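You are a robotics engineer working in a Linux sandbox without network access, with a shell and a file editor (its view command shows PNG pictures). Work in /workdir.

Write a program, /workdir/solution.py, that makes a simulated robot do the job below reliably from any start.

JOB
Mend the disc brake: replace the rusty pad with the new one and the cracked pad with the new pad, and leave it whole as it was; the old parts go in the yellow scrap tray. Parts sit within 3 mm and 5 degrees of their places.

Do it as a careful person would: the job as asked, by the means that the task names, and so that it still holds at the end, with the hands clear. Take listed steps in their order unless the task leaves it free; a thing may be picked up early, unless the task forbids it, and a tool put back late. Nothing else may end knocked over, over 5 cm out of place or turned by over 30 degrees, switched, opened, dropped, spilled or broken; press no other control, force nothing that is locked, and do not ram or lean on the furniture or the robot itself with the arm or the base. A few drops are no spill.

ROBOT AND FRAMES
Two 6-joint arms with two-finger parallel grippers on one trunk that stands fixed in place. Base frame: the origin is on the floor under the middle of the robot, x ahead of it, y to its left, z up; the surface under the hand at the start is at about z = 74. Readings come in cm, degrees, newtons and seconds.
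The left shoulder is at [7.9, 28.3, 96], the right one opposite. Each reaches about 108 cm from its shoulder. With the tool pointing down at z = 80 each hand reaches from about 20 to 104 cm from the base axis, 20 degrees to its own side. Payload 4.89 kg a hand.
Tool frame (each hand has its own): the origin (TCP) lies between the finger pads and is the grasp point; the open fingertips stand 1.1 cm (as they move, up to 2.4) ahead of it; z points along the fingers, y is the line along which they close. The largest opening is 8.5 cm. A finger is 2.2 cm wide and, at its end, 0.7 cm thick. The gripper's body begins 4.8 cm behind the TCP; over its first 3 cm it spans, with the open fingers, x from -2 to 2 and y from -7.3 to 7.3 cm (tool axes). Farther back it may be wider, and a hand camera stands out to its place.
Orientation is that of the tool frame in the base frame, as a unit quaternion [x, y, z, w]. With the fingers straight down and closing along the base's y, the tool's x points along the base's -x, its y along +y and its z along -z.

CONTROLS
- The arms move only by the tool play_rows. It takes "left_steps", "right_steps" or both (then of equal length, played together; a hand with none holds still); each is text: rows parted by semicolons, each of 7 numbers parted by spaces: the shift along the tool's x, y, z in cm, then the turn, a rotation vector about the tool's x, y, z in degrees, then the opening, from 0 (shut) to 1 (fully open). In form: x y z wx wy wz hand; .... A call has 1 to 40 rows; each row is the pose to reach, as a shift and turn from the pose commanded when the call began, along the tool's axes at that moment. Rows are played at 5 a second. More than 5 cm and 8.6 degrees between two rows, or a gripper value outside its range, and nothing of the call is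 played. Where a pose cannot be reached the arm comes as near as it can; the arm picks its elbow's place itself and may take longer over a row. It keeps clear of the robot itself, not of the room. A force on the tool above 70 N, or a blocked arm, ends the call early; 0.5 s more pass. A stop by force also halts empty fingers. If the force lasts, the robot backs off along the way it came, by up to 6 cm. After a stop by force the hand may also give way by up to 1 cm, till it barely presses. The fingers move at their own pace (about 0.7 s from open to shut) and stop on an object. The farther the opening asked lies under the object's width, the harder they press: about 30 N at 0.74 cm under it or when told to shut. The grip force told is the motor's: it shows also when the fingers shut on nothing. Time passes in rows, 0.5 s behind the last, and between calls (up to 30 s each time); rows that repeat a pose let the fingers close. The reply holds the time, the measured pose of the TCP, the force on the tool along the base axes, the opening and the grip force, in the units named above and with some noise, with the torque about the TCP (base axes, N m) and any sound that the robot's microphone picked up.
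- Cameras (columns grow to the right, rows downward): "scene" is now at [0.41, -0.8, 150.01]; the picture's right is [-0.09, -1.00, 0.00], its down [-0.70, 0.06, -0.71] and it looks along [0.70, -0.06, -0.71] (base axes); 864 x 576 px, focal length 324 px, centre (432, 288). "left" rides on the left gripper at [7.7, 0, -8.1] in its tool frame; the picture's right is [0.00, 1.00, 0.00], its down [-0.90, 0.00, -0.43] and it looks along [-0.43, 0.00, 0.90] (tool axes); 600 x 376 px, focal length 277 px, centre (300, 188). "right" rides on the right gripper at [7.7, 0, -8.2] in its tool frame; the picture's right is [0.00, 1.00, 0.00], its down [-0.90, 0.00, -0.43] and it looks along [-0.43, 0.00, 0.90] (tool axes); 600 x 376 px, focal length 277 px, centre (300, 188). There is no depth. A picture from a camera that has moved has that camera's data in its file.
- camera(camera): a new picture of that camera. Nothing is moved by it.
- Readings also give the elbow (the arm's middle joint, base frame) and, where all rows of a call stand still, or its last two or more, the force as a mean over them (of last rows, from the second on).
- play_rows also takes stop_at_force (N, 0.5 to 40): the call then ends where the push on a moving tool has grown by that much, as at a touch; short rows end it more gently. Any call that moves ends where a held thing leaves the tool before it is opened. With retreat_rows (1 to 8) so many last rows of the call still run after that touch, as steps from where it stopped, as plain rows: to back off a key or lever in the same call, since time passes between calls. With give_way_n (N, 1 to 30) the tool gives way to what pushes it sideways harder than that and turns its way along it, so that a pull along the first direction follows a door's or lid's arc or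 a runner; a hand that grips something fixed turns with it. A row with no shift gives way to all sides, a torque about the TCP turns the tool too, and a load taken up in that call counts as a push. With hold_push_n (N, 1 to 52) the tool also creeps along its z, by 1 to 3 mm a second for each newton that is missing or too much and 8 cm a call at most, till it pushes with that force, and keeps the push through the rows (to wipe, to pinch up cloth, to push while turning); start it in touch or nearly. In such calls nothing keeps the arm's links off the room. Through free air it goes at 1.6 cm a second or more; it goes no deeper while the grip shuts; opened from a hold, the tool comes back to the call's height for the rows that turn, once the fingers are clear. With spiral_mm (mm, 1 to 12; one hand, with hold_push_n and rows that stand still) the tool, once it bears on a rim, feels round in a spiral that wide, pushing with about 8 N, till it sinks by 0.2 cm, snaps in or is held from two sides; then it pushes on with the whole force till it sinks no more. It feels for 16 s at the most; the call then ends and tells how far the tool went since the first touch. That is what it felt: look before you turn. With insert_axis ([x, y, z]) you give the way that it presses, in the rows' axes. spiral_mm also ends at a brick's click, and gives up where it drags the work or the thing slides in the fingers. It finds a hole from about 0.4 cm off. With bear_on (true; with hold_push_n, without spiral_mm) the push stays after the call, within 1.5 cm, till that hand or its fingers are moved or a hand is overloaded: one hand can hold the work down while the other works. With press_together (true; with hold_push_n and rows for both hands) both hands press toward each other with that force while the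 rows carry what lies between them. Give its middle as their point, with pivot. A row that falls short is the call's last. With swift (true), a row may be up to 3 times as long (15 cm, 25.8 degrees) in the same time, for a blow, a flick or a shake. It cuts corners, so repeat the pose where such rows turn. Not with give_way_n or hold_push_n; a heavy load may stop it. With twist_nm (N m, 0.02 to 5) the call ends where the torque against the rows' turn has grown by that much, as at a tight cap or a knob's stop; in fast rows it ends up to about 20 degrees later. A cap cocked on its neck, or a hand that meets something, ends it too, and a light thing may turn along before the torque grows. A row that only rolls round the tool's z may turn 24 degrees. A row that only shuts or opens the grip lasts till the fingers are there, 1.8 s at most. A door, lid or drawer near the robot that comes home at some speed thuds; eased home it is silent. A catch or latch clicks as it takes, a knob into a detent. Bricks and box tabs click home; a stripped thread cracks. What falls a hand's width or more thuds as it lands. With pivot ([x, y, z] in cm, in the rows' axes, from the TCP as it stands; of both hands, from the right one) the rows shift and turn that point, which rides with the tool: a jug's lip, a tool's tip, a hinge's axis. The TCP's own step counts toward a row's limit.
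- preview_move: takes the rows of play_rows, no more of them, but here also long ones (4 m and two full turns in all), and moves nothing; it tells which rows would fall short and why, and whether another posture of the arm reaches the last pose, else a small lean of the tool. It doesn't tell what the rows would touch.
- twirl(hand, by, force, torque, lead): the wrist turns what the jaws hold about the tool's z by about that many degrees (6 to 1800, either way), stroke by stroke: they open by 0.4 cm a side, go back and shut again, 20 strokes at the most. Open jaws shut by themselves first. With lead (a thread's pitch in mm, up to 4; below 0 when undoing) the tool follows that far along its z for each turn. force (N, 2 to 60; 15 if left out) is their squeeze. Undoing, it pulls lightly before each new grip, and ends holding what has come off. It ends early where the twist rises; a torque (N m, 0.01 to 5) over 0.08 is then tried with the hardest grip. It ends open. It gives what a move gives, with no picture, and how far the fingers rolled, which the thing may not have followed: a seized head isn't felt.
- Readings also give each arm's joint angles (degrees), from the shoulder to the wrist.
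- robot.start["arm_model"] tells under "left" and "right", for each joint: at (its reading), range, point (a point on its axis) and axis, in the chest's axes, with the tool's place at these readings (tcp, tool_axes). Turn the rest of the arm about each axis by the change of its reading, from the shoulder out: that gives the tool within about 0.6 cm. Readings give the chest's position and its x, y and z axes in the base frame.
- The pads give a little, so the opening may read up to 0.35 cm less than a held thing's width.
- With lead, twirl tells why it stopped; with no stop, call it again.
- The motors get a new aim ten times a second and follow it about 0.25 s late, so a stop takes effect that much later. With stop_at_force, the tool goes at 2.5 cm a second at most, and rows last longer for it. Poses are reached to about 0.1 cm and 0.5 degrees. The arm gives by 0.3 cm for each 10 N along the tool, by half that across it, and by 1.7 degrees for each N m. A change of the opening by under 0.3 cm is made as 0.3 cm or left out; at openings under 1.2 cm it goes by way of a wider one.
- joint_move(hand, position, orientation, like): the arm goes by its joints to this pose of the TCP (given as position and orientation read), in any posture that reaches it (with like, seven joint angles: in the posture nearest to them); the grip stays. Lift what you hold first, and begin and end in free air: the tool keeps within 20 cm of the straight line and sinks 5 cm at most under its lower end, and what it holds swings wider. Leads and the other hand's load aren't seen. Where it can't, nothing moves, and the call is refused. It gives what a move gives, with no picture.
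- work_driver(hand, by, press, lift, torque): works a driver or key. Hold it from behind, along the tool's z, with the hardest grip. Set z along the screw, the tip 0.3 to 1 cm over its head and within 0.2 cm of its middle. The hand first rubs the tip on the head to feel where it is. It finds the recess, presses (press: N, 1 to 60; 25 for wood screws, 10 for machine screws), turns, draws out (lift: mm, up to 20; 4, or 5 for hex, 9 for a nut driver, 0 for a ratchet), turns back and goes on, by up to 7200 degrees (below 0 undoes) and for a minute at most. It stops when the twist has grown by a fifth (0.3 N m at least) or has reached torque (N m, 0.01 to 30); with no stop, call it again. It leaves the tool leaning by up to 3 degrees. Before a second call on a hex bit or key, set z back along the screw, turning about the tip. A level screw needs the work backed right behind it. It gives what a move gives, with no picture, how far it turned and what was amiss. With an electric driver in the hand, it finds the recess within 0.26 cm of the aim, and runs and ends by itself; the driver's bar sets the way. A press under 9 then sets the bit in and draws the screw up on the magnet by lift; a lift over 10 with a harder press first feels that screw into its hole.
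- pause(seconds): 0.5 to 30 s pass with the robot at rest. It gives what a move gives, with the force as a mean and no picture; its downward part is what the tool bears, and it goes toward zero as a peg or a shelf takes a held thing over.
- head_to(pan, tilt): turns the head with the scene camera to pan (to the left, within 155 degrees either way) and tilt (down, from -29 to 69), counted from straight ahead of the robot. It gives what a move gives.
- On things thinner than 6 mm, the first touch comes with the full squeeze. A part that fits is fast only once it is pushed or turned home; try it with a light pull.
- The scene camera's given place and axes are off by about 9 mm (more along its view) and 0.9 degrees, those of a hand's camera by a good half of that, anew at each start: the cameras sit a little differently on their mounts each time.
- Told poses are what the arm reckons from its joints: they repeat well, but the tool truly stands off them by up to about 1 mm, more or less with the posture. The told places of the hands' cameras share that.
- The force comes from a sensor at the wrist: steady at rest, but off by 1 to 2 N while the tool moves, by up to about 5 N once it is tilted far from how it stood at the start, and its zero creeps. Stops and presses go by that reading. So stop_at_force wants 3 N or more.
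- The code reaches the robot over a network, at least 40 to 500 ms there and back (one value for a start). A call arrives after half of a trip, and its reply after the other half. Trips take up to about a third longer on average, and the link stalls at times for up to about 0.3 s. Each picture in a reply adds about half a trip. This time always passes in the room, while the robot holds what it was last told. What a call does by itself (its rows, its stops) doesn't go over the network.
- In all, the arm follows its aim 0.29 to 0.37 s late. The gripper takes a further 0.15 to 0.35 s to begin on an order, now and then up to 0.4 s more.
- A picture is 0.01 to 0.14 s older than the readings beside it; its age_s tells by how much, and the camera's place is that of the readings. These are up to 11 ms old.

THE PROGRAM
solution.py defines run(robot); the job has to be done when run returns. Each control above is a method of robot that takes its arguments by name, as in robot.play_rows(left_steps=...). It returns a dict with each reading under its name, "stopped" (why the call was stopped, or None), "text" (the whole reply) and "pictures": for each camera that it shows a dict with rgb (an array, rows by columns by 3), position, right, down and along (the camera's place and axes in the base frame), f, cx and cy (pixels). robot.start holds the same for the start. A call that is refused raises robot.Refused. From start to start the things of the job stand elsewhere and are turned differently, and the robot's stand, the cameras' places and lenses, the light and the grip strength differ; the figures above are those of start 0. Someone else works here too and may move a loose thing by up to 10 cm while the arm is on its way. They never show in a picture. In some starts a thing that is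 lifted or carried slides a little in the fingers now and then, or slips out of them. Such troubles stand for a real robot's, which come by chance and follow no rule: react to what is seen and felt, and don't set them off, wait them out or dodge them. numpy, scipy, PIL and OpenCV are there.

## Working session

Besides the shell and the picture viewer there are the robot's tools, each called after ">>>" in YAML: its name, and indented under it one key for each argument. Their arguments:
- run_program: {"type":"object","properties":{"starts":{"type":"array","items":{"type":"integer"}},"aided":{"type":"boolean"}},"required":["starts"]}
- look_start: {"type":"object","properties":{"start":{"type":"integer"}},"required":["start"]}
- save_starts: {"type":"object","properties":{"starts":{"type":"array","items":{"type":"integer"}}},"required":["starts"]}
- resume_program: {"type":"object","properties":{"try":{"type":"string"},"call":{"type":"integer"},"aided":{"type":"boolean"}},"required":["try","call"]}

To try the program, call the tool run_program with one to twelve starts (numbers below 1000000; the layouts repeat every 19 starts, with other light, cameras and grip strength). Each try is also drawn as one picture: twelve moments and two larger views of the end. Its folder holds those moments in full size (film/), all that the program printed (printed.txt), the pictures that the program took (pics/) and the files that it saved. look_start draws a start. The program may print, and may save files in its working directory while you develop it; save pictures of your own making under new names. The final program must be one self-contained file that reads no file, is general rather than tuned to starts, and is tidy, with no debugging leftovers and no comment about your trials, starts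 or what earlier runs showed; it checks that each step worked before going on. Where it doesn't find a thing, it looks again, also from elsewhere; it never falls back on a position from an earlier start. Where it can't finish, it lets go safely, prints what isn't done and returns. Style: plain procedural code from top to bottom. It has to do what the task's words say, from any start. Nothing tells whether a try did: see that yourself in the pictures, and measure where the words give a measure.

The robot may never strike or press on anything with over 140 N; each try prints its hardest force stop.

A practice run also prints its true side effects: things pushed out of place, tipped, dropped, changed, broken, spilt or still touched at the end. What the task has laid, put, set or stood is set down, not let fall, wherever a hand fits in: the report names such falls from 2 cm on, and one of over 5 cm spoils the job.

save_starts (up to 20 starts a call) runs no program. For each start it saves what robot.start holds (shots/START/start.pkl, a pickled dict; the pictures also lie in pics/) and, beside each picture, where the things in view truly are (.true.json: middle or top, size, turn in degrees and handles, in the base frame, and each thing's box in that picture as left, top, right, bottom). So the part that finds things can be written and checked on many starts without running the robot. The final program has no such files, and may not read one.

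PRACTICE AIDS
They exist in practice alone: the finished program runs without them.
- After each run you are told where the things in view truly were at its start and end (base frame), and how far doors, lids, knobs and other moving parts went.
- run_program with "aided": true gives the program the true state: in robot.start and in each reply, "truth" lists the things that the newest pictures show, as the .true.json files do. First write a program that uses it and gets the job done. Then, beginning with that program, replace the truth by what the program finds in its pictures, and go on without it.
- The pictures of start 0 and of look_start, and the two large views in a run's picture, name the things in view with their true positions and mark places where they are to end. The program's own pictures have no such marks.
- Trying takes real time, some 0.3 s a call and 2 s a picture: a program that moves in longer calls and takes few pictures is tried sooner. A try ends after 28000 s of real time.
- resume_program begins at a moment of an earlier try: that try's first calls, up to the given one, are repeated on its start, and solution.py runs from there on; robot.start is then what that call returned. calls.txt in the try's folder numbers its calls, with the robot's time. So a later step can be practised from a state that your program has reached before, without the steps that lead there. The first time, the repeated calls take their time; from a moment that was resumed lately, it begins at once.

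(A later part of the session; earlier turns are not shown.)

```bash
cd /workdir; cat src/e_find.py src/g_rescue.py src/h_run.py
```

```text
# ---------------------------------------------------------------- finding

SEARCH_STEP = {"caliper": 1.0, "tray": 1.0, "rack": 0.5, "block": 0.4, "spring": 0.3, "new pad": 0.4}
SEARCH_SWEEP = {"caliper": 60, "tray": 90, "rack": 20, "block": 10, "spring": 90, "new pad": 180}


def look(name):
    picture = state["robot"].camera(camera=name)["pictures"][name]
    view = make_view(name, picture, reading(name, "opening") if name in HANDS else 0)
    if state["held"].get(name):
        pixels = project(view, apply(tool(name), load_shape(name)))
        cv2.fillConvexPoly(view["clear"], cv2.convexHull(pixels.astype(np.int32)), 0)
    return view


def scan(name, near, reach, view=None):
    """Find a thing with the head camera; turn the head and look wider where it doesn't show."""
    for attempt, pan in enumerate((None, 0, 14, -14)):
        if attempt:
            bearing = np.degrees(np.arctan2(near[1], near[0]))
            state["reply"] = state["robot"].head_to(pan=bearing + pan, tilt=42)
        if attempt or view is None:
            view = look("scene")
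        pose, score = search(view, state["models"][name], (*near, 0), reach + 5 * attempt,
                             SEARCH_SWEEP[name], 1.3 * SEARCH_STEP[name])
        if score > 0.3:
            state["places"][name] = on_table(*pose)
            return
    raise Trouble(f"the {name} is not to be seen")


def best_fit(view, name, near):
    """The place near another at which a hand camera's view shows a thing, or None."""
    model = state["models"][name]
    guesses = [search(view, model, flat(near), *window)[0] for window in ((0.8, 2, 0.25), (11, 25, SEARCH_STEP[name]))]
    close, far = (refine([view], model, guess) for guess in guesses)
    place, share = far if far[1] > close[1] + 0.12 else close
    return place if share > 0.3 else None


def agree(place, other_place, distance, degrees):
    return place is not None and (abs(flat(inverse(other_place) @ place)) < (distance, distance, degrees)).all()


def sight(view, name):
    """Update a thing's place from a view; False if the view doesn't show it."""
    place = best_fit(view, name, state["places"][name])
    if place is None:
        return False
    if name == "tray" and "old pad" in state["places"]:
        state["places"]["old pad"] = place @ inverse(state["places"]["tray"]) @ state["places"]["old pad"]
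    state["places"][name] = place
    return True


def middle(name):
    top = max(high[2] for _, high, colour in state["models"][name] if colour)
    return apply(state["places"][name], (0, 0, 0.8 * top))


def viewpoint(hand, target, distance, swing=0, pitch=0, side=0):
    """A pose from which the hand's camera sees a point clear of the fingers."""
    bearing = np.degrees(np.arctan2(*(target - state["arms"][hand]["point"][0])[1::-1]))

    def options():
        for lean, extra in itertools.product((0, 10, 20, 30, 40, 50), range(0, 20, 2)):
            back = shift(0.24 * (distance + extra) - 7.7, side, 8.1 - 0.97 * (distance + extra))
            pose = shift(*target) @ turn("z", bearing) @ pointing(swing, pitch, lean) @ back
            if raised(hand, pose)[2, 3] == pose[2, 3]:
                yield pose, hand, [pose], 1
    return choose(options(), "take a look")


def locate(hand, name):
    """Find a thing afresh with a hand's camera, from several sides if need be."""
    for attempt, swing in enumerate((0, 45, -45, 0)):
        if attempt == 2:
            park(hand)
            scan(name, state["places"][name][:2, 3], 15)
        travel(hand, viewpoint(hand, middle(name), 24 + 2 * attempt, swing), within=1)
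        if sight(look(hand), name):
            return
    raise Trouble(f"the {name} is not to be seen")


def hover(hand, name, pose):
    """Bring the hand to a pose in a thing's own axes; give the thing's place as seen from there."""
    pose = pose @ turn("y", max(0, slant(pose @ turn("y", -25.5)) - 58))
    for _ in range(4):
        before = state["places"][name]
        travel(hand, before @ pose)
        if not sight(look(hand), name):
            locate(hand, name)
        elif agree(state["places"][name], before, 1.2, 5):
            return state["places"][name]
    raise Trouble(f"the {name} can't be made out from close by")


def look_round(hand, target, stands):
    """Views of a point from those of the stands that the hand can reach."""
    views = []
    for stand in stands:
        with contextlib.suppress(Trouble):
            travel(hand, viewpoint(hand, target, *stand), within=1)
            views.append(look(hand))
    return views


def calibrate_hand(hand):
    """Look at the caliper from several sides, to learn how the hand's camera sits on its mount."""
    for _ in range(3):
        locate(hand, "caliper")
        views = look_round(hand, middle("caliper"), (
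            (26, 0, 0, 0), (15, 0, -5, 0), (21, 75, 0, 9), (16, 75, 20, -4), (21, -75, 0, -9), (16, -75, 20, 4)))
        if len(views) > 2:
            place = calibrate(views, state["places"]["caliper"])
            fits = [fit for fit in (best_fit(view, "caliper", place) for view in views) if fit is not None]
            if len(fits) >= max(3, len(views) - 1) and all(agree(fit, place, 0.6, 3) for fit in fits):
                state["places"]["caliper"] = place
                return
        state["mount"][hand] = np.zeros(6)
    raise Trouble(f"the {hand} camera's views of the caliper don't agree")


def survey():
    """Find the brake and, around it, the rack, the pin block and the tray."""
    for hand in HANDS:
        park(hand)
    view = look("scene")
    scan("caliper", (80, 0), 36, view)
    for name, offset, reach in (("rack", (0, 18), 18), ("block", (-6, -14), 16), ("tray", (0, -28), 26)):
        scan(name, state["places"]["caliper"][:2, 3] + offset, reach, view)
    for hand, others in (("left", ["rack"]), ("right", ["tray", "block"])):
        calibrate_hand(hand)
        for name in others:
            locate(hand, name)
        park(hand)
    state["bench"] = state["places"]["rack"]


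def study(spot, distance):
    """Three views of a spot on the table, by the hand on its side."""
    hand = HANDS[int(spot[1] < 4)]
    call_on(hand, 8.5)
    return look_round(hand, spot, [(distance, 0, 0), (distance - 2, 75, 15), (distance - 2, -75, 15)])


def candidates(kind):
    """Scores and places for a stray part, seen from close by: first where it was lost, then all over the table."""
    lost = np.r_[state["astray"][:2], TABLE + 2]
    views, spurned = study(lost, 27), []
    if views:
        yield hunt(views, kind, lost, 7)
    grid = apply(state["bench"], [(x, y, 2) for x in (-12, 12) for y in (14, -10, -34, -58)])
    for near in [lost, *sorted(grid, key=lambda spot: np.linalg.norm(spot - lost))]:
        views = study(near, 42)
        for _ in range(2 if views else 0):
            score, place = hunt(views, kind, near, 20, spurned)
            if score < 0.45:
                break
            spurned.append(apply(place, centre(PARTS[kind]["model"])))
            yield hunt(study(spurned[-1], 27) or views, kind, spurned[-1], 3)


def find_part(kind, guess=None):
    """The place of a stray part: the first sure one, else a guess from touch or the likeliest; None if there is none."""
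    best = (0.6, None) if guess is None else (0.75, guess)
    for candidate in candidates(kind):
        best = max(best, candidate, key=lambda entry: entry[0])
        if best[0] > 0.8:
            break
    return best[1]


# ---------------------------------------------------------------- parts that have gone astray

def holder():
    return next((hand for hand in HANDS if state["held"][hand]), None)


def stray_grips(kind, place):
    """The grips that have room on a part at a place, each with its width and gap; the most upright first."""
    state["places"]["stray"], state["models"]["stray"] = place, PARTS[kind]["model"]
    grips = []
    for hold, width, depth in PARTS[kind]["holds"]:
        ways = [hold @ turn("y", roll) @ turn("z", flip) for roll in range(0, 360, 10) for flip in (0, 180)]
        for angle, way in sorted(((slant(place @ way), way) for way in ways), key=lambda entry: entry[0]):
            reaches = np.arange(depth, -np.tan(np.radians(angle)), -0.1) if angle < 55 else ()
            depths = (way @ shift(z=ahead - fingertips(width)) for ahead in reaches)
            grip = next((grip for grip in depths if room([place @ grip], width) > 0.02), None)
            if grip is not None and room([place @ grip @ shift(z=-back) for back in (0.15, 0.3, 0.45, 3, 7)], width) > 0.02:
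                grips.append((grip, width, room([shift(z=0.6) @ place @ grip], width, ["stray"])))
    del state["places"]["stray"]
    return grips


def plan_berth(kind, holds):
    """Of holds (hand, grip, width, gap, poses to reach) the best, and where to set the part down with it."""
    model = PARTS[kind]["model"]
    areas = [free_spots()[:6]]
    if kind == "old pad":
        areas.insert(0, [state["places"]["tray"] @ shift(x, 0, z) for z in (0.4, 1.9) for x in (3.8, -3.8, 2.5, -2.5, 0)])

    def options(spots, tilts):
        for (hand, grip, width, gap, poses), (x, y) in itertools.product(holds, tilts):
            tilted = turn("y", y) @ turn("x", x) @ shift(*-centre(model))
            resting = shift(z=-apply(tilted, corners(model))[:, 2].min()) @ tilted
            for spot, yaw in itertools.product(spots, (0, 180, 90, 270)) if slant(resting @ grip) < 55 else ():
                berth = spot @ turn("z", yaw) @ resting
                lifted = shift(z=0.6) @ berth
                free = min(clearance(apply(lifted, filled(model))), room([lifted @ grip], width))
                if free > 0.3:
                    yield (hand, grip, width, berth), hand, [*poses, berth @ grip, shift(z=13) @ berth @ grip], min(gap, free) + 0.01

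    for spots, tilts in itertools.product(areas, PARTS[kind]["berths"]):
        with contextlib.suppress(Trouble):
            return choose(options(spots, tilts), "set it down")
    raise Trouble(f"no arm has the reach and the room to put the {kind} right")


def pick(hand, kind, place, grip, width):
    """Grip a part that lies anyhow, going in along the fingers."""
    call_on(hand, width + GAP)
    lead = -7 * (place @ grip)[:3, 2]
    travel(hand, shift(*lead + 3 * UP) @ place @ grip)
    if close_on(hand, kind, place, grip, lead, width) is None:
        raise Trouble(f"the {kind} can't be gripped where it lies")


def pick_up(kind, place):
    holds = [(hand, grip, width, gap, [place @ grip, shift(z=13) @ place @ grip])
             for grip, width, gap in stray_grips(kind, place) for hand in HANDS]
    hand, grip, width, _ = plan_berth(kind, [hold for hold in holds if hold[3] > 0 and ease(hold[0], hold[4]) > 6])
    pick(hand, kind, place, grip, width)


def put_away(hand):
    """Lift the held part clear and set it down as near to how the job needs it as the grip allows."""
    kind, grip = state["held"][hand]["kind"], inverse(state["held"][hand]["at"])
    lift_out(hand, load_on(hand, np.eye(4)), apart(raised(hand, tool(hand)), tool(hand)) + 0.5)
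    berth = plan_berth(kind, [(hand, grip, reading(hand, "opening"), 1, [])])[3]
    travel(hand, shift(z=7) @ berth @ grip)
    lower(hand, berth @ grip, spare=7)
    release(hand, 7)


def ready(kind, side, place):
    """Whether the job can go on with a part that lies at this place; if so it is noted there."""
    if kind == "old pad":
        return in_tray(place)
    if slant(place) < 168:
        return False
    for seat in IN_RACK.values() if kind == "new pad" else ():
        if agree(place, state["places"]["rack"] @ seat, 0.7, 10):
            restock("rack", [kept for kept in state["stock"]["rack"] if kept is not seat] + [seat])
            return True
    if place[2, 3] < TABLE + 0.5 and clearance(apply(place, filled(PARTS[kind]["model"]))) > 2:
        state["places"][kind] = on_table(*flat(place))
        with contextlib.suppress(Trouble):
            return bool(plan_fit(kind, side))
        del state["places"][kind]
    return False


def fetch(kind, side, trust_touch):
    """One round of putting the spring or a pad right: "seated", "ready" or "lost" once that is known."""
    if not holder():
        seat, guess = state["places"]["caliper"] @ PARTS[kind]["seats"][side], None
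        if np.linalg.norm(state["astray"][:2] - seat[:2, 3]) < 8:
            height = feel_top(kind, side)
            if abs(height) < 0.6:
                return "seated"
            guess = seat @ shift(z=height) if height > 0 and trust_touch else None
        if kind == "old pad":
            call_on("right", 8.5)
            locate("right", "tray")
        place = find_part(kind, guess)
        if place is None:
            return "lost"
        state["astray"] = apply(place, centre(PARTS[kind]["model"]))
        if ready(kind, side, place):
            return "ready"
        pick_up(kind, place)
    put_away(holder())
    return None


def pick_pin(place):
    """Grip a pin that lies anyhow: so that it can go to its groove, or else in any way."""
    def options():
        for lean, short in itertools.product((0, 10, -10, 20, -20, 30, -30), (0, 0.3, 0.6)):
            pose = level @ pin_grip(lean, short)
            yield (pin_grip(lean, short), short), "right", [pose, shift(z=10) @ pose], room([pose], 1.2) + 0.1

    level, across = place.copy(), unit(np.cross(place[:3, 1], UP) + 1e-9)
    level[:3, 0], level[:3, 2] = across, np.cross(across, place[:3, 1])
    try:
        grip, short = choose(options(), "pick the pin up")
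    except Trouble:
        pick_up("pin", level)
    else:
        pick("right", "pin", level, grip, 1.2)
        state["held"]["right"]["short"] = short
        lift_out("right", load_on("right", np.eye(4)), 3)


def fetch_pin(side):
    """One round of bringing a pin to its groove, out of its hole or from where it fell."""
    seat = state["places"]["caliper"] @ PIN_SEAT[side]
    x, y, z = apply(inverse(seat), state["astray"])
    if np.hypot(x, z) < 1.2 and y > -5:
        if holder():
            release("right")
        state["astray"] = apply(seat, (0, -8, 0))
        pull_pin(side, max(-y, 0))
    elif not holder():
        clear_hands()
        place = find_part("pin")
        if place is None:
            return "lost"
        state["astray"] = place[:3, 3]
        pick_pin(place)
    if "short" not in state["held"][holder()]:
        put_away(holder())
        return None
    lay_pin(side)
    return "ready"


def recover(kind, side):
    """Put right a part that has gone astray: "seated" in the caliper, "ready" where it is kept, or "lost"."""
    for attempt in range(8):
        try:
            outcome = fetch_pin(side) if kind == "pin" else fetch(kind, side, attempt % 2 == 0)
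            if outcome:
                return outcome
        except Trouble as trouble:
            print(f"while fetching the {kind}: {trouble}")
    return "lost"


# ---------------------------------------------------------------- the job

# Each step: its name, what does it, its part and side, and how that part is to end.
JOB = [
    ("take out the first pin", remove_pin, "pin", -1, "ready"),
    ("take out the second pin", remove_pin, "pin", 1, "ready"),
    ("take out the spring", remove_spring, "spring", 0, "ready"),
    ("put the first old pad in the tray", scrap_pad, "old pad", 1, "ready"),
    ("fit the first new pad", fit_pad, "new pad", 1, "seated"),
    ("put the second old pad in the tray", scrap_pad, "old pad", -1, "ready"),
    ("fit the second new pad", fit_pad, "new pad", -1, "seated"),
    ("put back the spring", refit_spring, "spring", 0, "seated"),
    ("put back the second pin", refit_pin, "pin", 1, "seated"),
    ("put back the first pin", refit_pin, "pin", -1, "seated"),
]


def begin(robot):
    state.clear()
    state.update(robot=robot, reply=robot.start, arms={}, places={}, stock={}, hole={}, grooves={},
                 steadied=None, snapped=False, astray=None, grip=dict.fromkeys(HANDS, 1.0), held=dict.fromkeys(HANDS),
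                 mount={name: np.zeros(6) for name in (*HANDS, "scene")},
                 models={"caliper": CALIPER, "tray": TRAY, **{kind: part["model"] for kind, part in PARTS.items()}})
    restock("rack", list(IN_RACK.values()))
    restock("block", [])
    chest = shift(*robot.start["chest position"])
    chest[:3, :3] = np.transpose(robot.start["chest axes"])
    for hand in HANDS:
        model = {key: np.array(value) for key, value in robot.start["arm_model"][hand].items()}
        real = np.linalg.norm(model["axis"], axis=1) > 0.5
        end = shift(*model["tcp"])
        end[:3, :3] = model["tool_axes"].T
        state["arms"][hand] = {"at": model["at"][real], "range": model["range"][real], "tool": chest @ end,
                               "point": apply(chest, model["point"][real]),
                               "axis": unit(model["axis"][real] @ chest[:3, :3].T)}


def surveyed():
    for _ in range(3):
        try:
            survey()
            return True
        except Trouble as trouble:
            print(f"while looking round: {trouble}")
    return False


def carry_out(name, step, kind, side, aim):
    """Do a step, and again after any trouble; give how its part ended, or None if it would not be done."""
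    for attempt in range(5):
        state["astray"] = None
        try:
            step(side)
            return aim
        except Trouble as trouble:
            print(f"{name}: {trouble}")
        if state["astray"] is not None:
            outcome = recover(kind, side)
            if outcome in (aim, "lost"):
                return outcome
        elif attempt:
            with contextlib.suppress(Trouble):
                for hand in HANDS:
                    clear_hands()
                    set_fingers(hand, 8.5)
                    calibrate_hand(hand)
                clear_hands()
    return None


def withdraw():
    """Set down whatever is still held, and take both hands clear."""
    hand = holder()
    if hand:
        with contextlib.suppress(Trouble):
            nudge(hand, np.eye(4), (TABLE - tool(hand)[2, 3]) * UP, step=0.3, guard=3, rest=0)
            release(hand)
    for action in (lambda: park("right"), let_caliper_go):
        with contextlib.suppress(Trouble):
            action()


def run(robot):
    begin(robot)
    undone = [entry[0] for entry in JOB]
    for name, step, kind, side, aim in JOB if surveyed() else ():
        outcome = carry_out(name, step, kind, side, aim)
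        if outcome == aim:
            undone.remove(name)
        elif holder() or (kind, outcome) != ("old pad", "lost"):
            break
    withdraw()
    print("not done: " + "; ".join(undone) if undone else "the brake is mended")
```

```bash
cd /workdir; cat src/f_skills.py
```

```text
# ---------------------------------------------------------------- handling

GIVE = 0.014


def pin_grip(lean, short=0.0):
    """The fingers on a pin's head; a short grip keeps their tips that much higher."""
    return shift(y=-1.4 + 1.2 * short) @ turn("y", -lean) @ shift(z=short) @ pointing(90, 30) @ shift(z=-1.75)


def tab_grip(heading, pitch):
    """The fingers on the two edges of a pad's tab, their tips just clear of its shoulders."""
    ahead = (0.95 - 1.1 * np.sin(np.radians(pitch))) / np.cos(np.radians(pitch))
    return shift(z=7.7) @ pointing(heading, pitch) @ shift(z=ahead - 2.35)


def hump_grip(heading, pitch):
    return shift(z=2.72) @ pointing(heading, pitch) @ shift(z=-1.35)


def restock(thing, seats):
    """Note which seats of the rack or the block hold a part, and let its model show them."""
    empty, part = HOLDERS[thing]
    state["stock"][thing] = seats
    state["models"][thing] = empty + [piece for seat in seats for piece in placed(part, seat)]


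def close_on(hand, kind, place, grip, lead, width):
    """Go in from a lead and grip the part at a place; give the unloaded force reading, or None on a miss."""
    goal = place @ grip
    settle(hand, shift(*lead) @ goal, step=1.5)
    touched = not move(hand, goal, step=0.5, guard=6, rest=4)
    if apart(tool(hand), goal) < 0.6:
        if touched:
            nudge(hand, np.eye(4), 0.2 * unit(lead), step=0.3, rest=4)
        zero = load_on(hand, np.eye(4))
        set_fingers(hand, 0)
        if abs(reading(hand, "opening") - width) < max(0.25, width / 8):
            state["held"][hand] = {"kind": kind, "at": inverse(grip)}
            return zero
        set_fingers(hand, width + GAP)
    move(hand, shift(*lead) @ goal, step=1)
    return None


def grasp(hand, thing, seat, grip, kind, lookout=(0, 0, 7), lead=(0, 0, 3)):
    """Grip a part in its seat in a thing, by way of a lookout and a lead; give the unloaded force reading."""
    width = PARTS[kind]["width"]
    for _ in range(3):
        set_fingers(hand, width + GAP)
        place = hover(hand, thing, shift(*lookout) @ seat @ grip)
        zero = close_on(hand, kind, place @ seat, grip, place[:3, :3] @ lead, width)
        if zero is not None:
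            return zero
    raise Trouble(f"the {kind} can't be gripped")


def take(hand, thing, seat, grip, kind, lookout=(0, 0, 7)):
    """Grip a part where it is kept. Gripped or not, it counts as astray from then on."""
    state["astray"] = (state["places"][thing] @ seat)[:3, 3]
    try:
        return grasp(hand, thing, seat, grip, kind, lookout)
    finally:
        if thing in HOLDERS:
            restock(thing, [kept for kept in state["stock"][thing] if kept is not seat])
        else:
            del state["places"][thing]


def felt(hand, axes, zero):
    """Force and torque on the tool beyond an earlier reading, along the axes of a place."""
    return load_on(hand, axes) - zero @ axes[:3, :3]


def release(hand, back=4.0):
    """Open the fingers and draw them off along their length."""
    state["held"][hand] = None
    set_fingers(hand, min(reading(hand, "opening") + GAP, 8.5))
    nudge(hand, tool(hand), (0, 0, -back), step=1, rest=0)


def lift_out(hand, zero, height):
    """Draw the gripped part straight up, giving way to what pushes it sideways; let go of it if it is stuck."""
    kind, top = state["held"][hand]["kind"], tool(hand)[2, 3] + height
    for _ in range(4):
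        force = felt(hand, np.eye(4), zero)[0]
        if force[2] < -18:
            break
        nudge(hand, np.eye(4), GIVE * force * (1, 1, 0), step=0.3)
        if nudge(hand, np.eye(4), (top - tool(hand)[2, 3]) * UP, step=0.5, guard=12):
            return
    nudge(hand, np.eye(4), 2 * GIVE * felt(hand, np.eye(4), zero)[0], step=0.3)
    release(hand)
    raise Trouble(f"the {kind} is stuck")


def lower(hand, goal, spare=1.2):
    """Lower the hand until it or its load bears; give how far above the goal that was."""
    settle(hand, shift(z=spare) @ goal)
    move(hand, shift(z=-0.8) @ goal, step=0.15, guard=3, rest=0)
    return tool(hand)[2, 3] - goal[2, 3]


def held_at(hand, seat):
    """Where the held part is, along the axes of a seat."""
    return (inverse(seat) @ tool(hand) @ state["held"][hand]["at"])[:3, 3]


def carry_to(hand, place, **options):
    return move(hand, place @ inverse(state["held"][hand]["at"]), **options)


def enter(hand, place, rim, steps):
    """Feel the held part into an opening whose rim it meets this high over a place.

    Where it bears on the rim, the torque tells on which side, and it goes on by steps in x, y and yaw.
    Gives the place over which it went in and the unloaded force reading.
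    """
    grip = inverse(state["held"][hand]["at"])
    height = lambda: held_at(hand, place)[2]
    start = min(height(), rim + 1.3)
    for _ in range(16):
        settle(hand, place @ shift(z=start) @ grip, within=0.25)
        zero = load_on(hand, np.eye(4))
        carry_to(hand, place @ shift(z=rim - 0.85), step=0.2, guard=4, rest=3)
        for _ in range(9):
            force, torque = felt(hand, place, zero)
            if height() < rim - 0.65:
                return place, zero
            if force[2] > 3.5:
                break
            carry_to(hand, place @ shift(z=height() - 0.2), step=0.15, rest=4)
        torque = 100 * torque + np.cross(grip[:3, 3], force)
        x, y = np.array([-torque[1], torque[0]]) / max(force[2], 1)
        away = -np.sign([x, y, x * y if abs(x) > 1 else 0]) * steps
        place, start = place @ shift(*away[:2]) @ turn("z", away[2]), height() + 0.5
    raise Trouble(f"the {state['held'][hand]['kind']} doesn't go in")


def feel_top(kind, side):
    """Feel with the shut fingertips how far a part's top stands above where it belongs in the caliper."""
    caliper = state["places"]["caliper"]
    top = PARTS[kind]["seats"][side] @ shift(z=corners(PARTS[kind]["model"])[:, 2].max())
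    poses = [top @ shift(z=0.01 * pitch) @ pointing(heading, pitch) @ shift(z=-2.4)
             for pitch in (0, 15, 30) for heading in (90, -90)]
    ways = itertools.product(sorted(HANDS, key=lambda hand: apart(tool(hand), caliper)), poses)
    hand, pose = choose((((hand, pose), hand, [caliper @ shift(z=z) @ pose for z in (0, 7)], 1) for hand, pose in ways),
                        f"feel for the {kind}")
    call_on(hand, 0)
    height = lower(hand, hover(hand, "caliper", shift(z=7) @ pose) @ pose, spare=7)
    nudge(hand, np.eye(4), 3 * UP, step=1, rest=0)
    return height


def free_spots():
    """Spots on the table in front of the rack with nothing near them."""
    spots = (state["bench"] @ shift(x, y) for y in (0, 6, -6, 12, -12, -18) for x in (-13, -16))
    return [spot for spot in spots if clearance(apply(spot, filled([box(3, 1.5, (0, 3))]))) > 3]


def steady(side, against):
    """Hold the caliper down beside a pin with the left hand, leaning against the way the pin will go."""
    if state["steadied"] == (side, against):
        return
    park("right")
    poses = (shift(3.75 * side, 0.8, 9.25) @ pointing(-90, pitch, lean) @ shift(-1.1, 0, -2.4)
             for lean in (15, 25, 35) for pitch in (20, 32))
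    pose = choose(((pose, "left", [state["places"]["caliper"] @ pose], 1) for pose in poses), "steady the caliper")
    ease_off()
    set_fingers("left", 0)
    for _ in range(3):
        caliper = hover("left", "caliper", shift(z=8) @ pose)
        goal = caliper @ pose
        settle("left", shift(z=3) @ goal)
        zero = load_on("left", np.eye(4))
        if not move("left", shift(z=-0.8) @ goal, step=0.4, guard=5, rest=0) and tool("left")[2, 3] < goal[2, 3] + 0.8:
            state["steadied"] = (side, against)
            press = {"hold_push_n": 48, "bear_on": True, "insert_axis": list(-goal[2, :3])}
            play("left", [np.zeros(6)] * 10, **press)
            sideways = (felt("left", caliper, zero)[0] - (0, 6 * against, 0)) * (1, 1, 0)
            play("left", [np.r_[0.025 * sideways @ pose[:3, :3], 0, 0, 0]] * 8, **press)
            return
    raise Trouble("the caliper can't be steadied")


def ease_off():
    if state["steadied"]:
        state["steadied"] = None
        nudge("left", np.eye(4), 4 * UP, step=0.5, rest=0)


def let_caliper_go():
    ease_off()
    park("left")


def clear_hands():
    park("right")
    let_caliper_go()


# ---------------------------------------------------------------- the pins

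PIN_LOOKOUT = (0, -5, 14)
HOLE_SEARCH = [(0, 0), (0, -0.25), (0, 0.25), (0, -0.5), (0.2, 0), (-0.2, 0), (0, 0.5), (0, -0.75), (0, 0.75), (0, 1)]


def pin_lean(side):
    """How far the right hand leans so as to reach along a pin's whole stroke."""
    def options():
        seat = state["places"]["caliper"] @ PIN_SEAT[side]
        for lean in (20, 28, 36):
            stroke = [seat @ shift(*at) @ pin_grip(lean) for at in ((0, 0, 0), (0, -9, 0), PIN_LOOKOUT)]
            yield lean, "right", stroke, room(stroke, 1.2, ["caliper"])
    return choose(options(), "work the pin")


def groove(side):
    """A seat for a pin in the block, with its head at the end that has room, and the grip's lean and shortness."""
    def options():
        for short, yaw, lean in itertools.product((0, 0.3, 0.55), (0, 180), (15, 22, 6)):
            way = np.cos(np.radians(yaw))
            seat = turn("z", yaw) @ shift(2.0 * side * way, -3.4, 1.9)
            pose = state["places"]["block"] @ seat @ pin_grip(lean * way, short)
            gap = room([shift(z=0.3) @ pose], 1.2, ["block"]) + 0.2
            yield (seat, lean * way, short), "right", [pose, shift(z=9) @ pose], gap
    return choose(options(), "lay the pin down")


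def follow(axes, advance, zero):
    """Move the pin along its hole by a short step, giving way to the side forces."""
    force = felt("right", axes, zero)[0]
    nudge("right", axes, (GIVE * force[0], advance, GIVE * force[2]), step=0.25, rest=3)


def pull_pin(side, out=0.0):
    """Draw out a pin that stands this far out of its seat."""
    steady(side, -1)
    grip = pin_grip(pin_lean(side))
    zero = grasp("right", "caliper", PIN_SEAT[side] @ shift(y=-out), grip, "pin", PIN_LOOKOUT, (0, -3, 0))
    state["held"]["right"]["short"] = 0
    seat = state["places"]["caliper"] @ PIN_SEAT[side]
    for _ in range(30):
        offset = held_at("right", seat)
        if offset[1] < -8.2:
            return
        if offset[1] > -4.5:
            state["hole"][side] = offset * (1, 0, 1)
        follow(seat, -0.15 if offset[1] > -0.1 else -0.5 if offset[1] > -5 else -1.2, zero)
    raise Trouble("the pin doesn't come out")


def lay_pin(side):
    seat, lean, short = state["grooves"][side] = groove(side)
    if seat[0, 0] < 0:
        let_caliper_go()
    grip = pin_grip(lean, state["held"]["right"]["short"])
    state["held"]["right"]["at"] = inverse(grip)
    goal = hover("right", "block", shift(z=9) @ seat @ grip) @ seat @ grip
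    height = lower("right", goal, spare=1.6)
    release("right")
    if not -0.6 < height < 0.6 + short:
        raise Trouble("the pin misses its groove")
    restock("block", state["stock"]["block"] + [seat])


def take_pin(side):
    seat, lean, short = state["grooves"][side]
    if seat[0, 0] < 0:
        let_caliper_go()
    else:
        steady(side, 1)
    take("right", "block", seat, pin_grip(lean, short), "pin", (0, 0, 9))
    state["held"]["right"]["short"] = short
    nudge("right", np.eye(4), 1.5 * UP, step=0.5, rest=0)


def push_pin(side):
    """Feed the held pin through the caliper, both pads and over the spring."""
    steady(side, 1)
    state["snapped"] = False
    grip = pin_grip(pin_lean(side), state["held"]["right"]["short"])
    state["held"]["right"]["at"] = inverse(grip)
    caliper = hover("right", "caliper", shift(*PIN_LOOKOUT) @ PIN_SEAT[side] @ grip)
    seat = caliper @ PIN_SEAT[side] @ shift(*state["hole"][side])
    carry_to("right", seat @ shift(0, -8.5, 3), rest=0)
    to_go = lambda: -held_at("right", seat)[1]
    for x, z in HOLE_SEARCH:
        settle("right", seat @ shift(x, -7.6, z) @ grip)
        zero = load_on("right", np.eye(4))
        for _ in range(40):
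            follow(seat, min(0.4, to_go()), zero)
            push = -felt("right", seat, zero)[0, 1]
            missed = push > 7 if to_go() > 4.6 else to_go() < 2 and push < 3
            if missed or to_go() < 0.5 or push > 0.5 * reading("right", "finger_force"):
                break
        if not missed and to_go() < 3.8:
            return
        nudge("right", seat, (0, to_go() - 7.6, 0), step=0.4)
    raise Trouble("the pin doesn't find its hole")


def press_pin(side):
    """Push the pin home with the shut fingertips, and check how deep it sits."""
    seat = state["places"]["caliper"] @ PIN_SEAT[side] @ shift(*state["hole"][side])
    pose = shift(y=-1.8) @ pointing(90, 30, pin_lean(side)) @ shift(1.1, 0, -2.4)
    out = lambda: -(inverse(seat) @ tool("right") @ inverse(pose))[1, 3]
    opening = PARTS["pin"]["width"] + GAP
    state["held"]["right"] = None
    set_fingers("right", opening)
    move("right", seat @ shift(y=-out() - 3.6) @ pose, step=1)
    set_fingers("right", 0)
    if reading("right", "opening") > 0.4:
        set_fingers("right", opening)
        nudge("right", seat, (0, -2, 0), step=1)
        set_fingers("right", 0)
    zero = load_on("right", np.eye(4))
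    move("right", seat @ pose, step=0.4, guard=4)
    for _ in range(24):
        if -felt("right", seat, zero)[0, 1] > (16 if state["snapped"] else 38) or out() < -1.2:
            break
        nudge("right", seat, (0, 0.35, 0), step=0.2, rest=3)
    home = state["snapped"] or abs(out()) < 0.2
    state["astray"] = apply(seat, (0, -max(out(), 0), 0))
    nudge("right", seat, (0, -4, 0), step=1, rest=0)
    if not home:
        raise Trouble("the pin doesn't go home")


def remove_pin(side):
    pull_pin(side)
    lay_pin(side)


def refit_pin(side):
    take_pin(side)
    push_pin(side)
    press_pin(side)


# ---------------------------------------------------------------- the spring and the pads

def fitting_grips(kind, side):
    """The hands and grips with which the spring or a new pad goes into the caliper."""
    for hand in HANDS:
        if kind == "spring":
            for pitch, heading in itertools.product((0, 8, 15), (-90, 90) if hand == "left" else (90, -90)):
                yield hand, hump_grip(heading, pitch)
        else:
            for pitch, heading in itertools.product((15, 25, 35, 45), (-90 * side, 90 * side)):
                yield hand, tab_grip(heading, pitch)


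def plan_fit(kind, side):
    """The hand, the thing and seat to take the spring or a new pad from, and the grip."""
    def options():
        width, goal = PARTS[kind]["width"], state["places"]["caliper"] @ PARTS[kind]["seats"][side]
        sources = [(kind, np.eye(4))] if kind in state["places"] else [
            ("rack", seat) for seat in sorted(state["stock"]["rack"], key=lambda seat: -side * seat[1, 3])]
        for (thing, seat), (hand, grip) in itertools.product(sources, fitting_grips(kind, side)):
            taken, fitted = state["places"][thing] @ seat @ grip, goal @ grip
            poses = [shift(z=z) @ pose for pose in (taken, fitted) for z in (0, 8 if kind == "spring" else 11)]
            yield (hand, thing, seat, grip), hand, poses, min(room([taken], width, [thing]), room([fitted], width, ["caliper"]))
    return choose(options(), f"bring the {kind} to the caliper")


def plan_spring():
    """The hand, the grip and a free spot on the table for the spring."""
    def options():
        seat = state["places"]["caliper"] @ SPRING_SEAT
        for hand, grip in fitting_grips("spring", 0):
            for spot in free_spots() if ease(hand, [seat @ grip]) > 6 else ():
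                poses = [shift(z=z) @ place @ grip for place in (seat, spot) for z in (0, 8)]
                yield (hand, grip, spot), hand, poses, room([spot @ grip], 1.4)
    return choose(options(), "take the spring out")


def remove_spring(_):
    clear_hands()
    hand, grip, spot = plan_spring()
    lift_out(hand, grasp(hand, "caliper", SPRING_SEAT, grip, "spring"), 4.5)
    travel(hand, shift(z=3) @ spot @ grip)
    height = lower(hand, spot @ grip)
    release(hand)
    if abs(height) > 0.6:
        raise Trouble("the spring doesn't stand on the table as it should")
    state["places"]["spring"] = spot


def refit_spring(side):
    hand, thing, kept, grip = plan_fit("spring", side)
    park(other(hand))
    lift_out(hand, take(hand, thing, kept, grip, "spring"), 1)
    seat = hover(hand, "caliper", shift(z=8) @ SPRING_SEAT @ grip) @ SPRING_SEAT
    place, _ = enter(hand, seat, 3.7, (0, 0.1, 0))
    place, _ = enter(hand, place, 1.52, (0, 0.06, 0.7))
    carry_to(hand, place @ shift(z=-0.6), step=0.2, guard=5, rest=0)
    release(hand, 5)
    if abs(feel_top("spring", side)) > 0.6:
        raise Trouble("the spring doesn't sit in its seat")


def laid_in_tray(quarter, spot, heading, tilt):
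    """A pad that leans on its lower edge in the tray, falling toward the heading of its grip."""
    edge = shift(y=-0.25) if heading > 0 else shift(y=-1.15) @ turn("z", 180)
    return turn("z", 90 * quarter) @ shift(spot * (3.3 if quarter % 2 else 3.9), -4.4, 0.4) @ turn("x", -tilt) @ edge


def plan_scrap(side):
    """The hand, the grip, the way to lay an old pad in the tray and its tilt on the way down."""
    seat, tray = state["places"]["caliper"] @ PAD_SEAT[side], state["places"]["tray"]

    def options(spots):
        grips = [(hand, heading, tab_grip(heading, pitch))
                 for hand in HANDS[::-1] for pitch in (25, 15, 35, 45) for heading in (90, -90)]
        taken = [[shift(z=z) @ seat @ grip for z in (0, 10)] for _, _, grip in grips]
        usable = [(*entry, poses) for entry, poses in zip(grips, taken) if ease(entry[0], poses) > 6]
        for tilt, (hand, heading, grip, poses), (quarter, spot) in itertools.product((30, 55, 68), usable, spots):
            way = (quarter, spot, heading)
            laid = [tray @ shift(z=z) @ laid_in_tray(*way, t) @ grip for z, t in ((13, tilt), (0, tilt), (0, 72))]
            yield (hand, grip, way, tilt), hand, laid + poses, min(room(laid, 1.8) + 0.2, room(poses, 1.8, ["caliper"]))

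    spots = list(itertools.product((0, 2, 1, 3), SIDES))
    if "old pad" in state["places"]:
        mid = shift(*centre(OLD_PAD))
        spots.sort(key=lambda spot: -round(apart(tray @ laid_in_tray(*spot, 90, 90) @ mid, state["places"]["old pad"] @ mid)))
        with contextlib.suppress(Trouble):
            return choose(options(spots[:2]), "lay the pads side by side")
    return choose(options(spots), "take the old pad to the tray")


def in_tray(place):
    """Whether an old pad at this place lies wholly within the tray; if so it is noted there."""
    if place is None or (abs(apply(inverse(state["places"]["tray"]) @ place, corners(OLD_PAD))[:, :2]) > (9.4, 7.4)).any():
        return False
    state["places"]["old pad"] = place
    return True


def scrap_pad(side):
    hand, grip, way, tilt = plan_scrap(side)
    park(other(hand))
    lift_out(hand, grasp(hand, "caliper", PAD_SEAT[side], grip, "old pad"), 7.5)
    tray = hover(hand, "tray", shift(z=13) @ laid_in_tray(*way, tilt) @ grip)
    above = max(lower(hand, tray @ laid_in_tray(*way, tilt) @ grip, spare=3), 0)
    for tilt in np.linspace(tilt, 72, 4)[1:]:
        if not move(hand, tray @ shift(z=above) @ laid_in_tray(*way, tilt) @ grip, step=0.5, guard=8, rest=0):
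            break
    release(hand)
    state["astray"] = (tray @ laid_in_tray(*way, 90) @ shift(*centre(OLD_PAD)))[:3, 3]
    if not in_tray(find_part("old pad")):
        raise Trouble("the old pad doesn't lie in the tray")


def seat_pad(hand, seat):
    """Work the held pad in at the caliper's rim, past the disc's edge and down to its seat."""
    place, zero = enter(hand, seat @ shift(y=-0.6), 6.45, (0.07, 0, 0))
    place = place @ shift(y=0.6)
    for outward, tilt in ((0.3, 6), (0.55, 9), (0.15, 4), (0.8, 12)):
        for z in (5.6, 4.1):
            carry_to(hand, place @ shift(0, outward, z) @ turn("x", tilt), step=0.2, guard=7, rest=3)
            place = place @ shift(x=GIVE * felt(hand, place, zero)[0, 0])
        for z in (held_at(hand, place)[2], 3.3, 2.2, 1.2, -0.6):
            free = carry_to(hand, place @ shift(0, 0.05, z), step=0.2, guard=7, rest=3)
            place = place @ shift(*GIVE * felt(hand, place, zero)[0, :2])
            if z < 0 and free or not free and held_at(hand, place)[2] < 1.2:
                return
        carry_to(hand, place @ shift(0, -0.1, 5.6), step=0.4)
    raise Trouble("the new pad doesn't go down to its seat")


def fit_pad(side):
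    hand, thing, kept, grip = plan_fit("new pad", side)
    park(other(hand))
    lift_out(hand, take(hand, thing, kept, grip, "new pad"), 3)
    seat_pad(hand, hover(hand, "caliper", shift(z=10.5) @ PAD_SEAT[side] @ grip) @ PAD_SEAT[side])
    release(hand)
    if abs(feel_top("new pad", side)) > 0.6:
        raise Trouble("the new pad doesn't sit in its seat")
```

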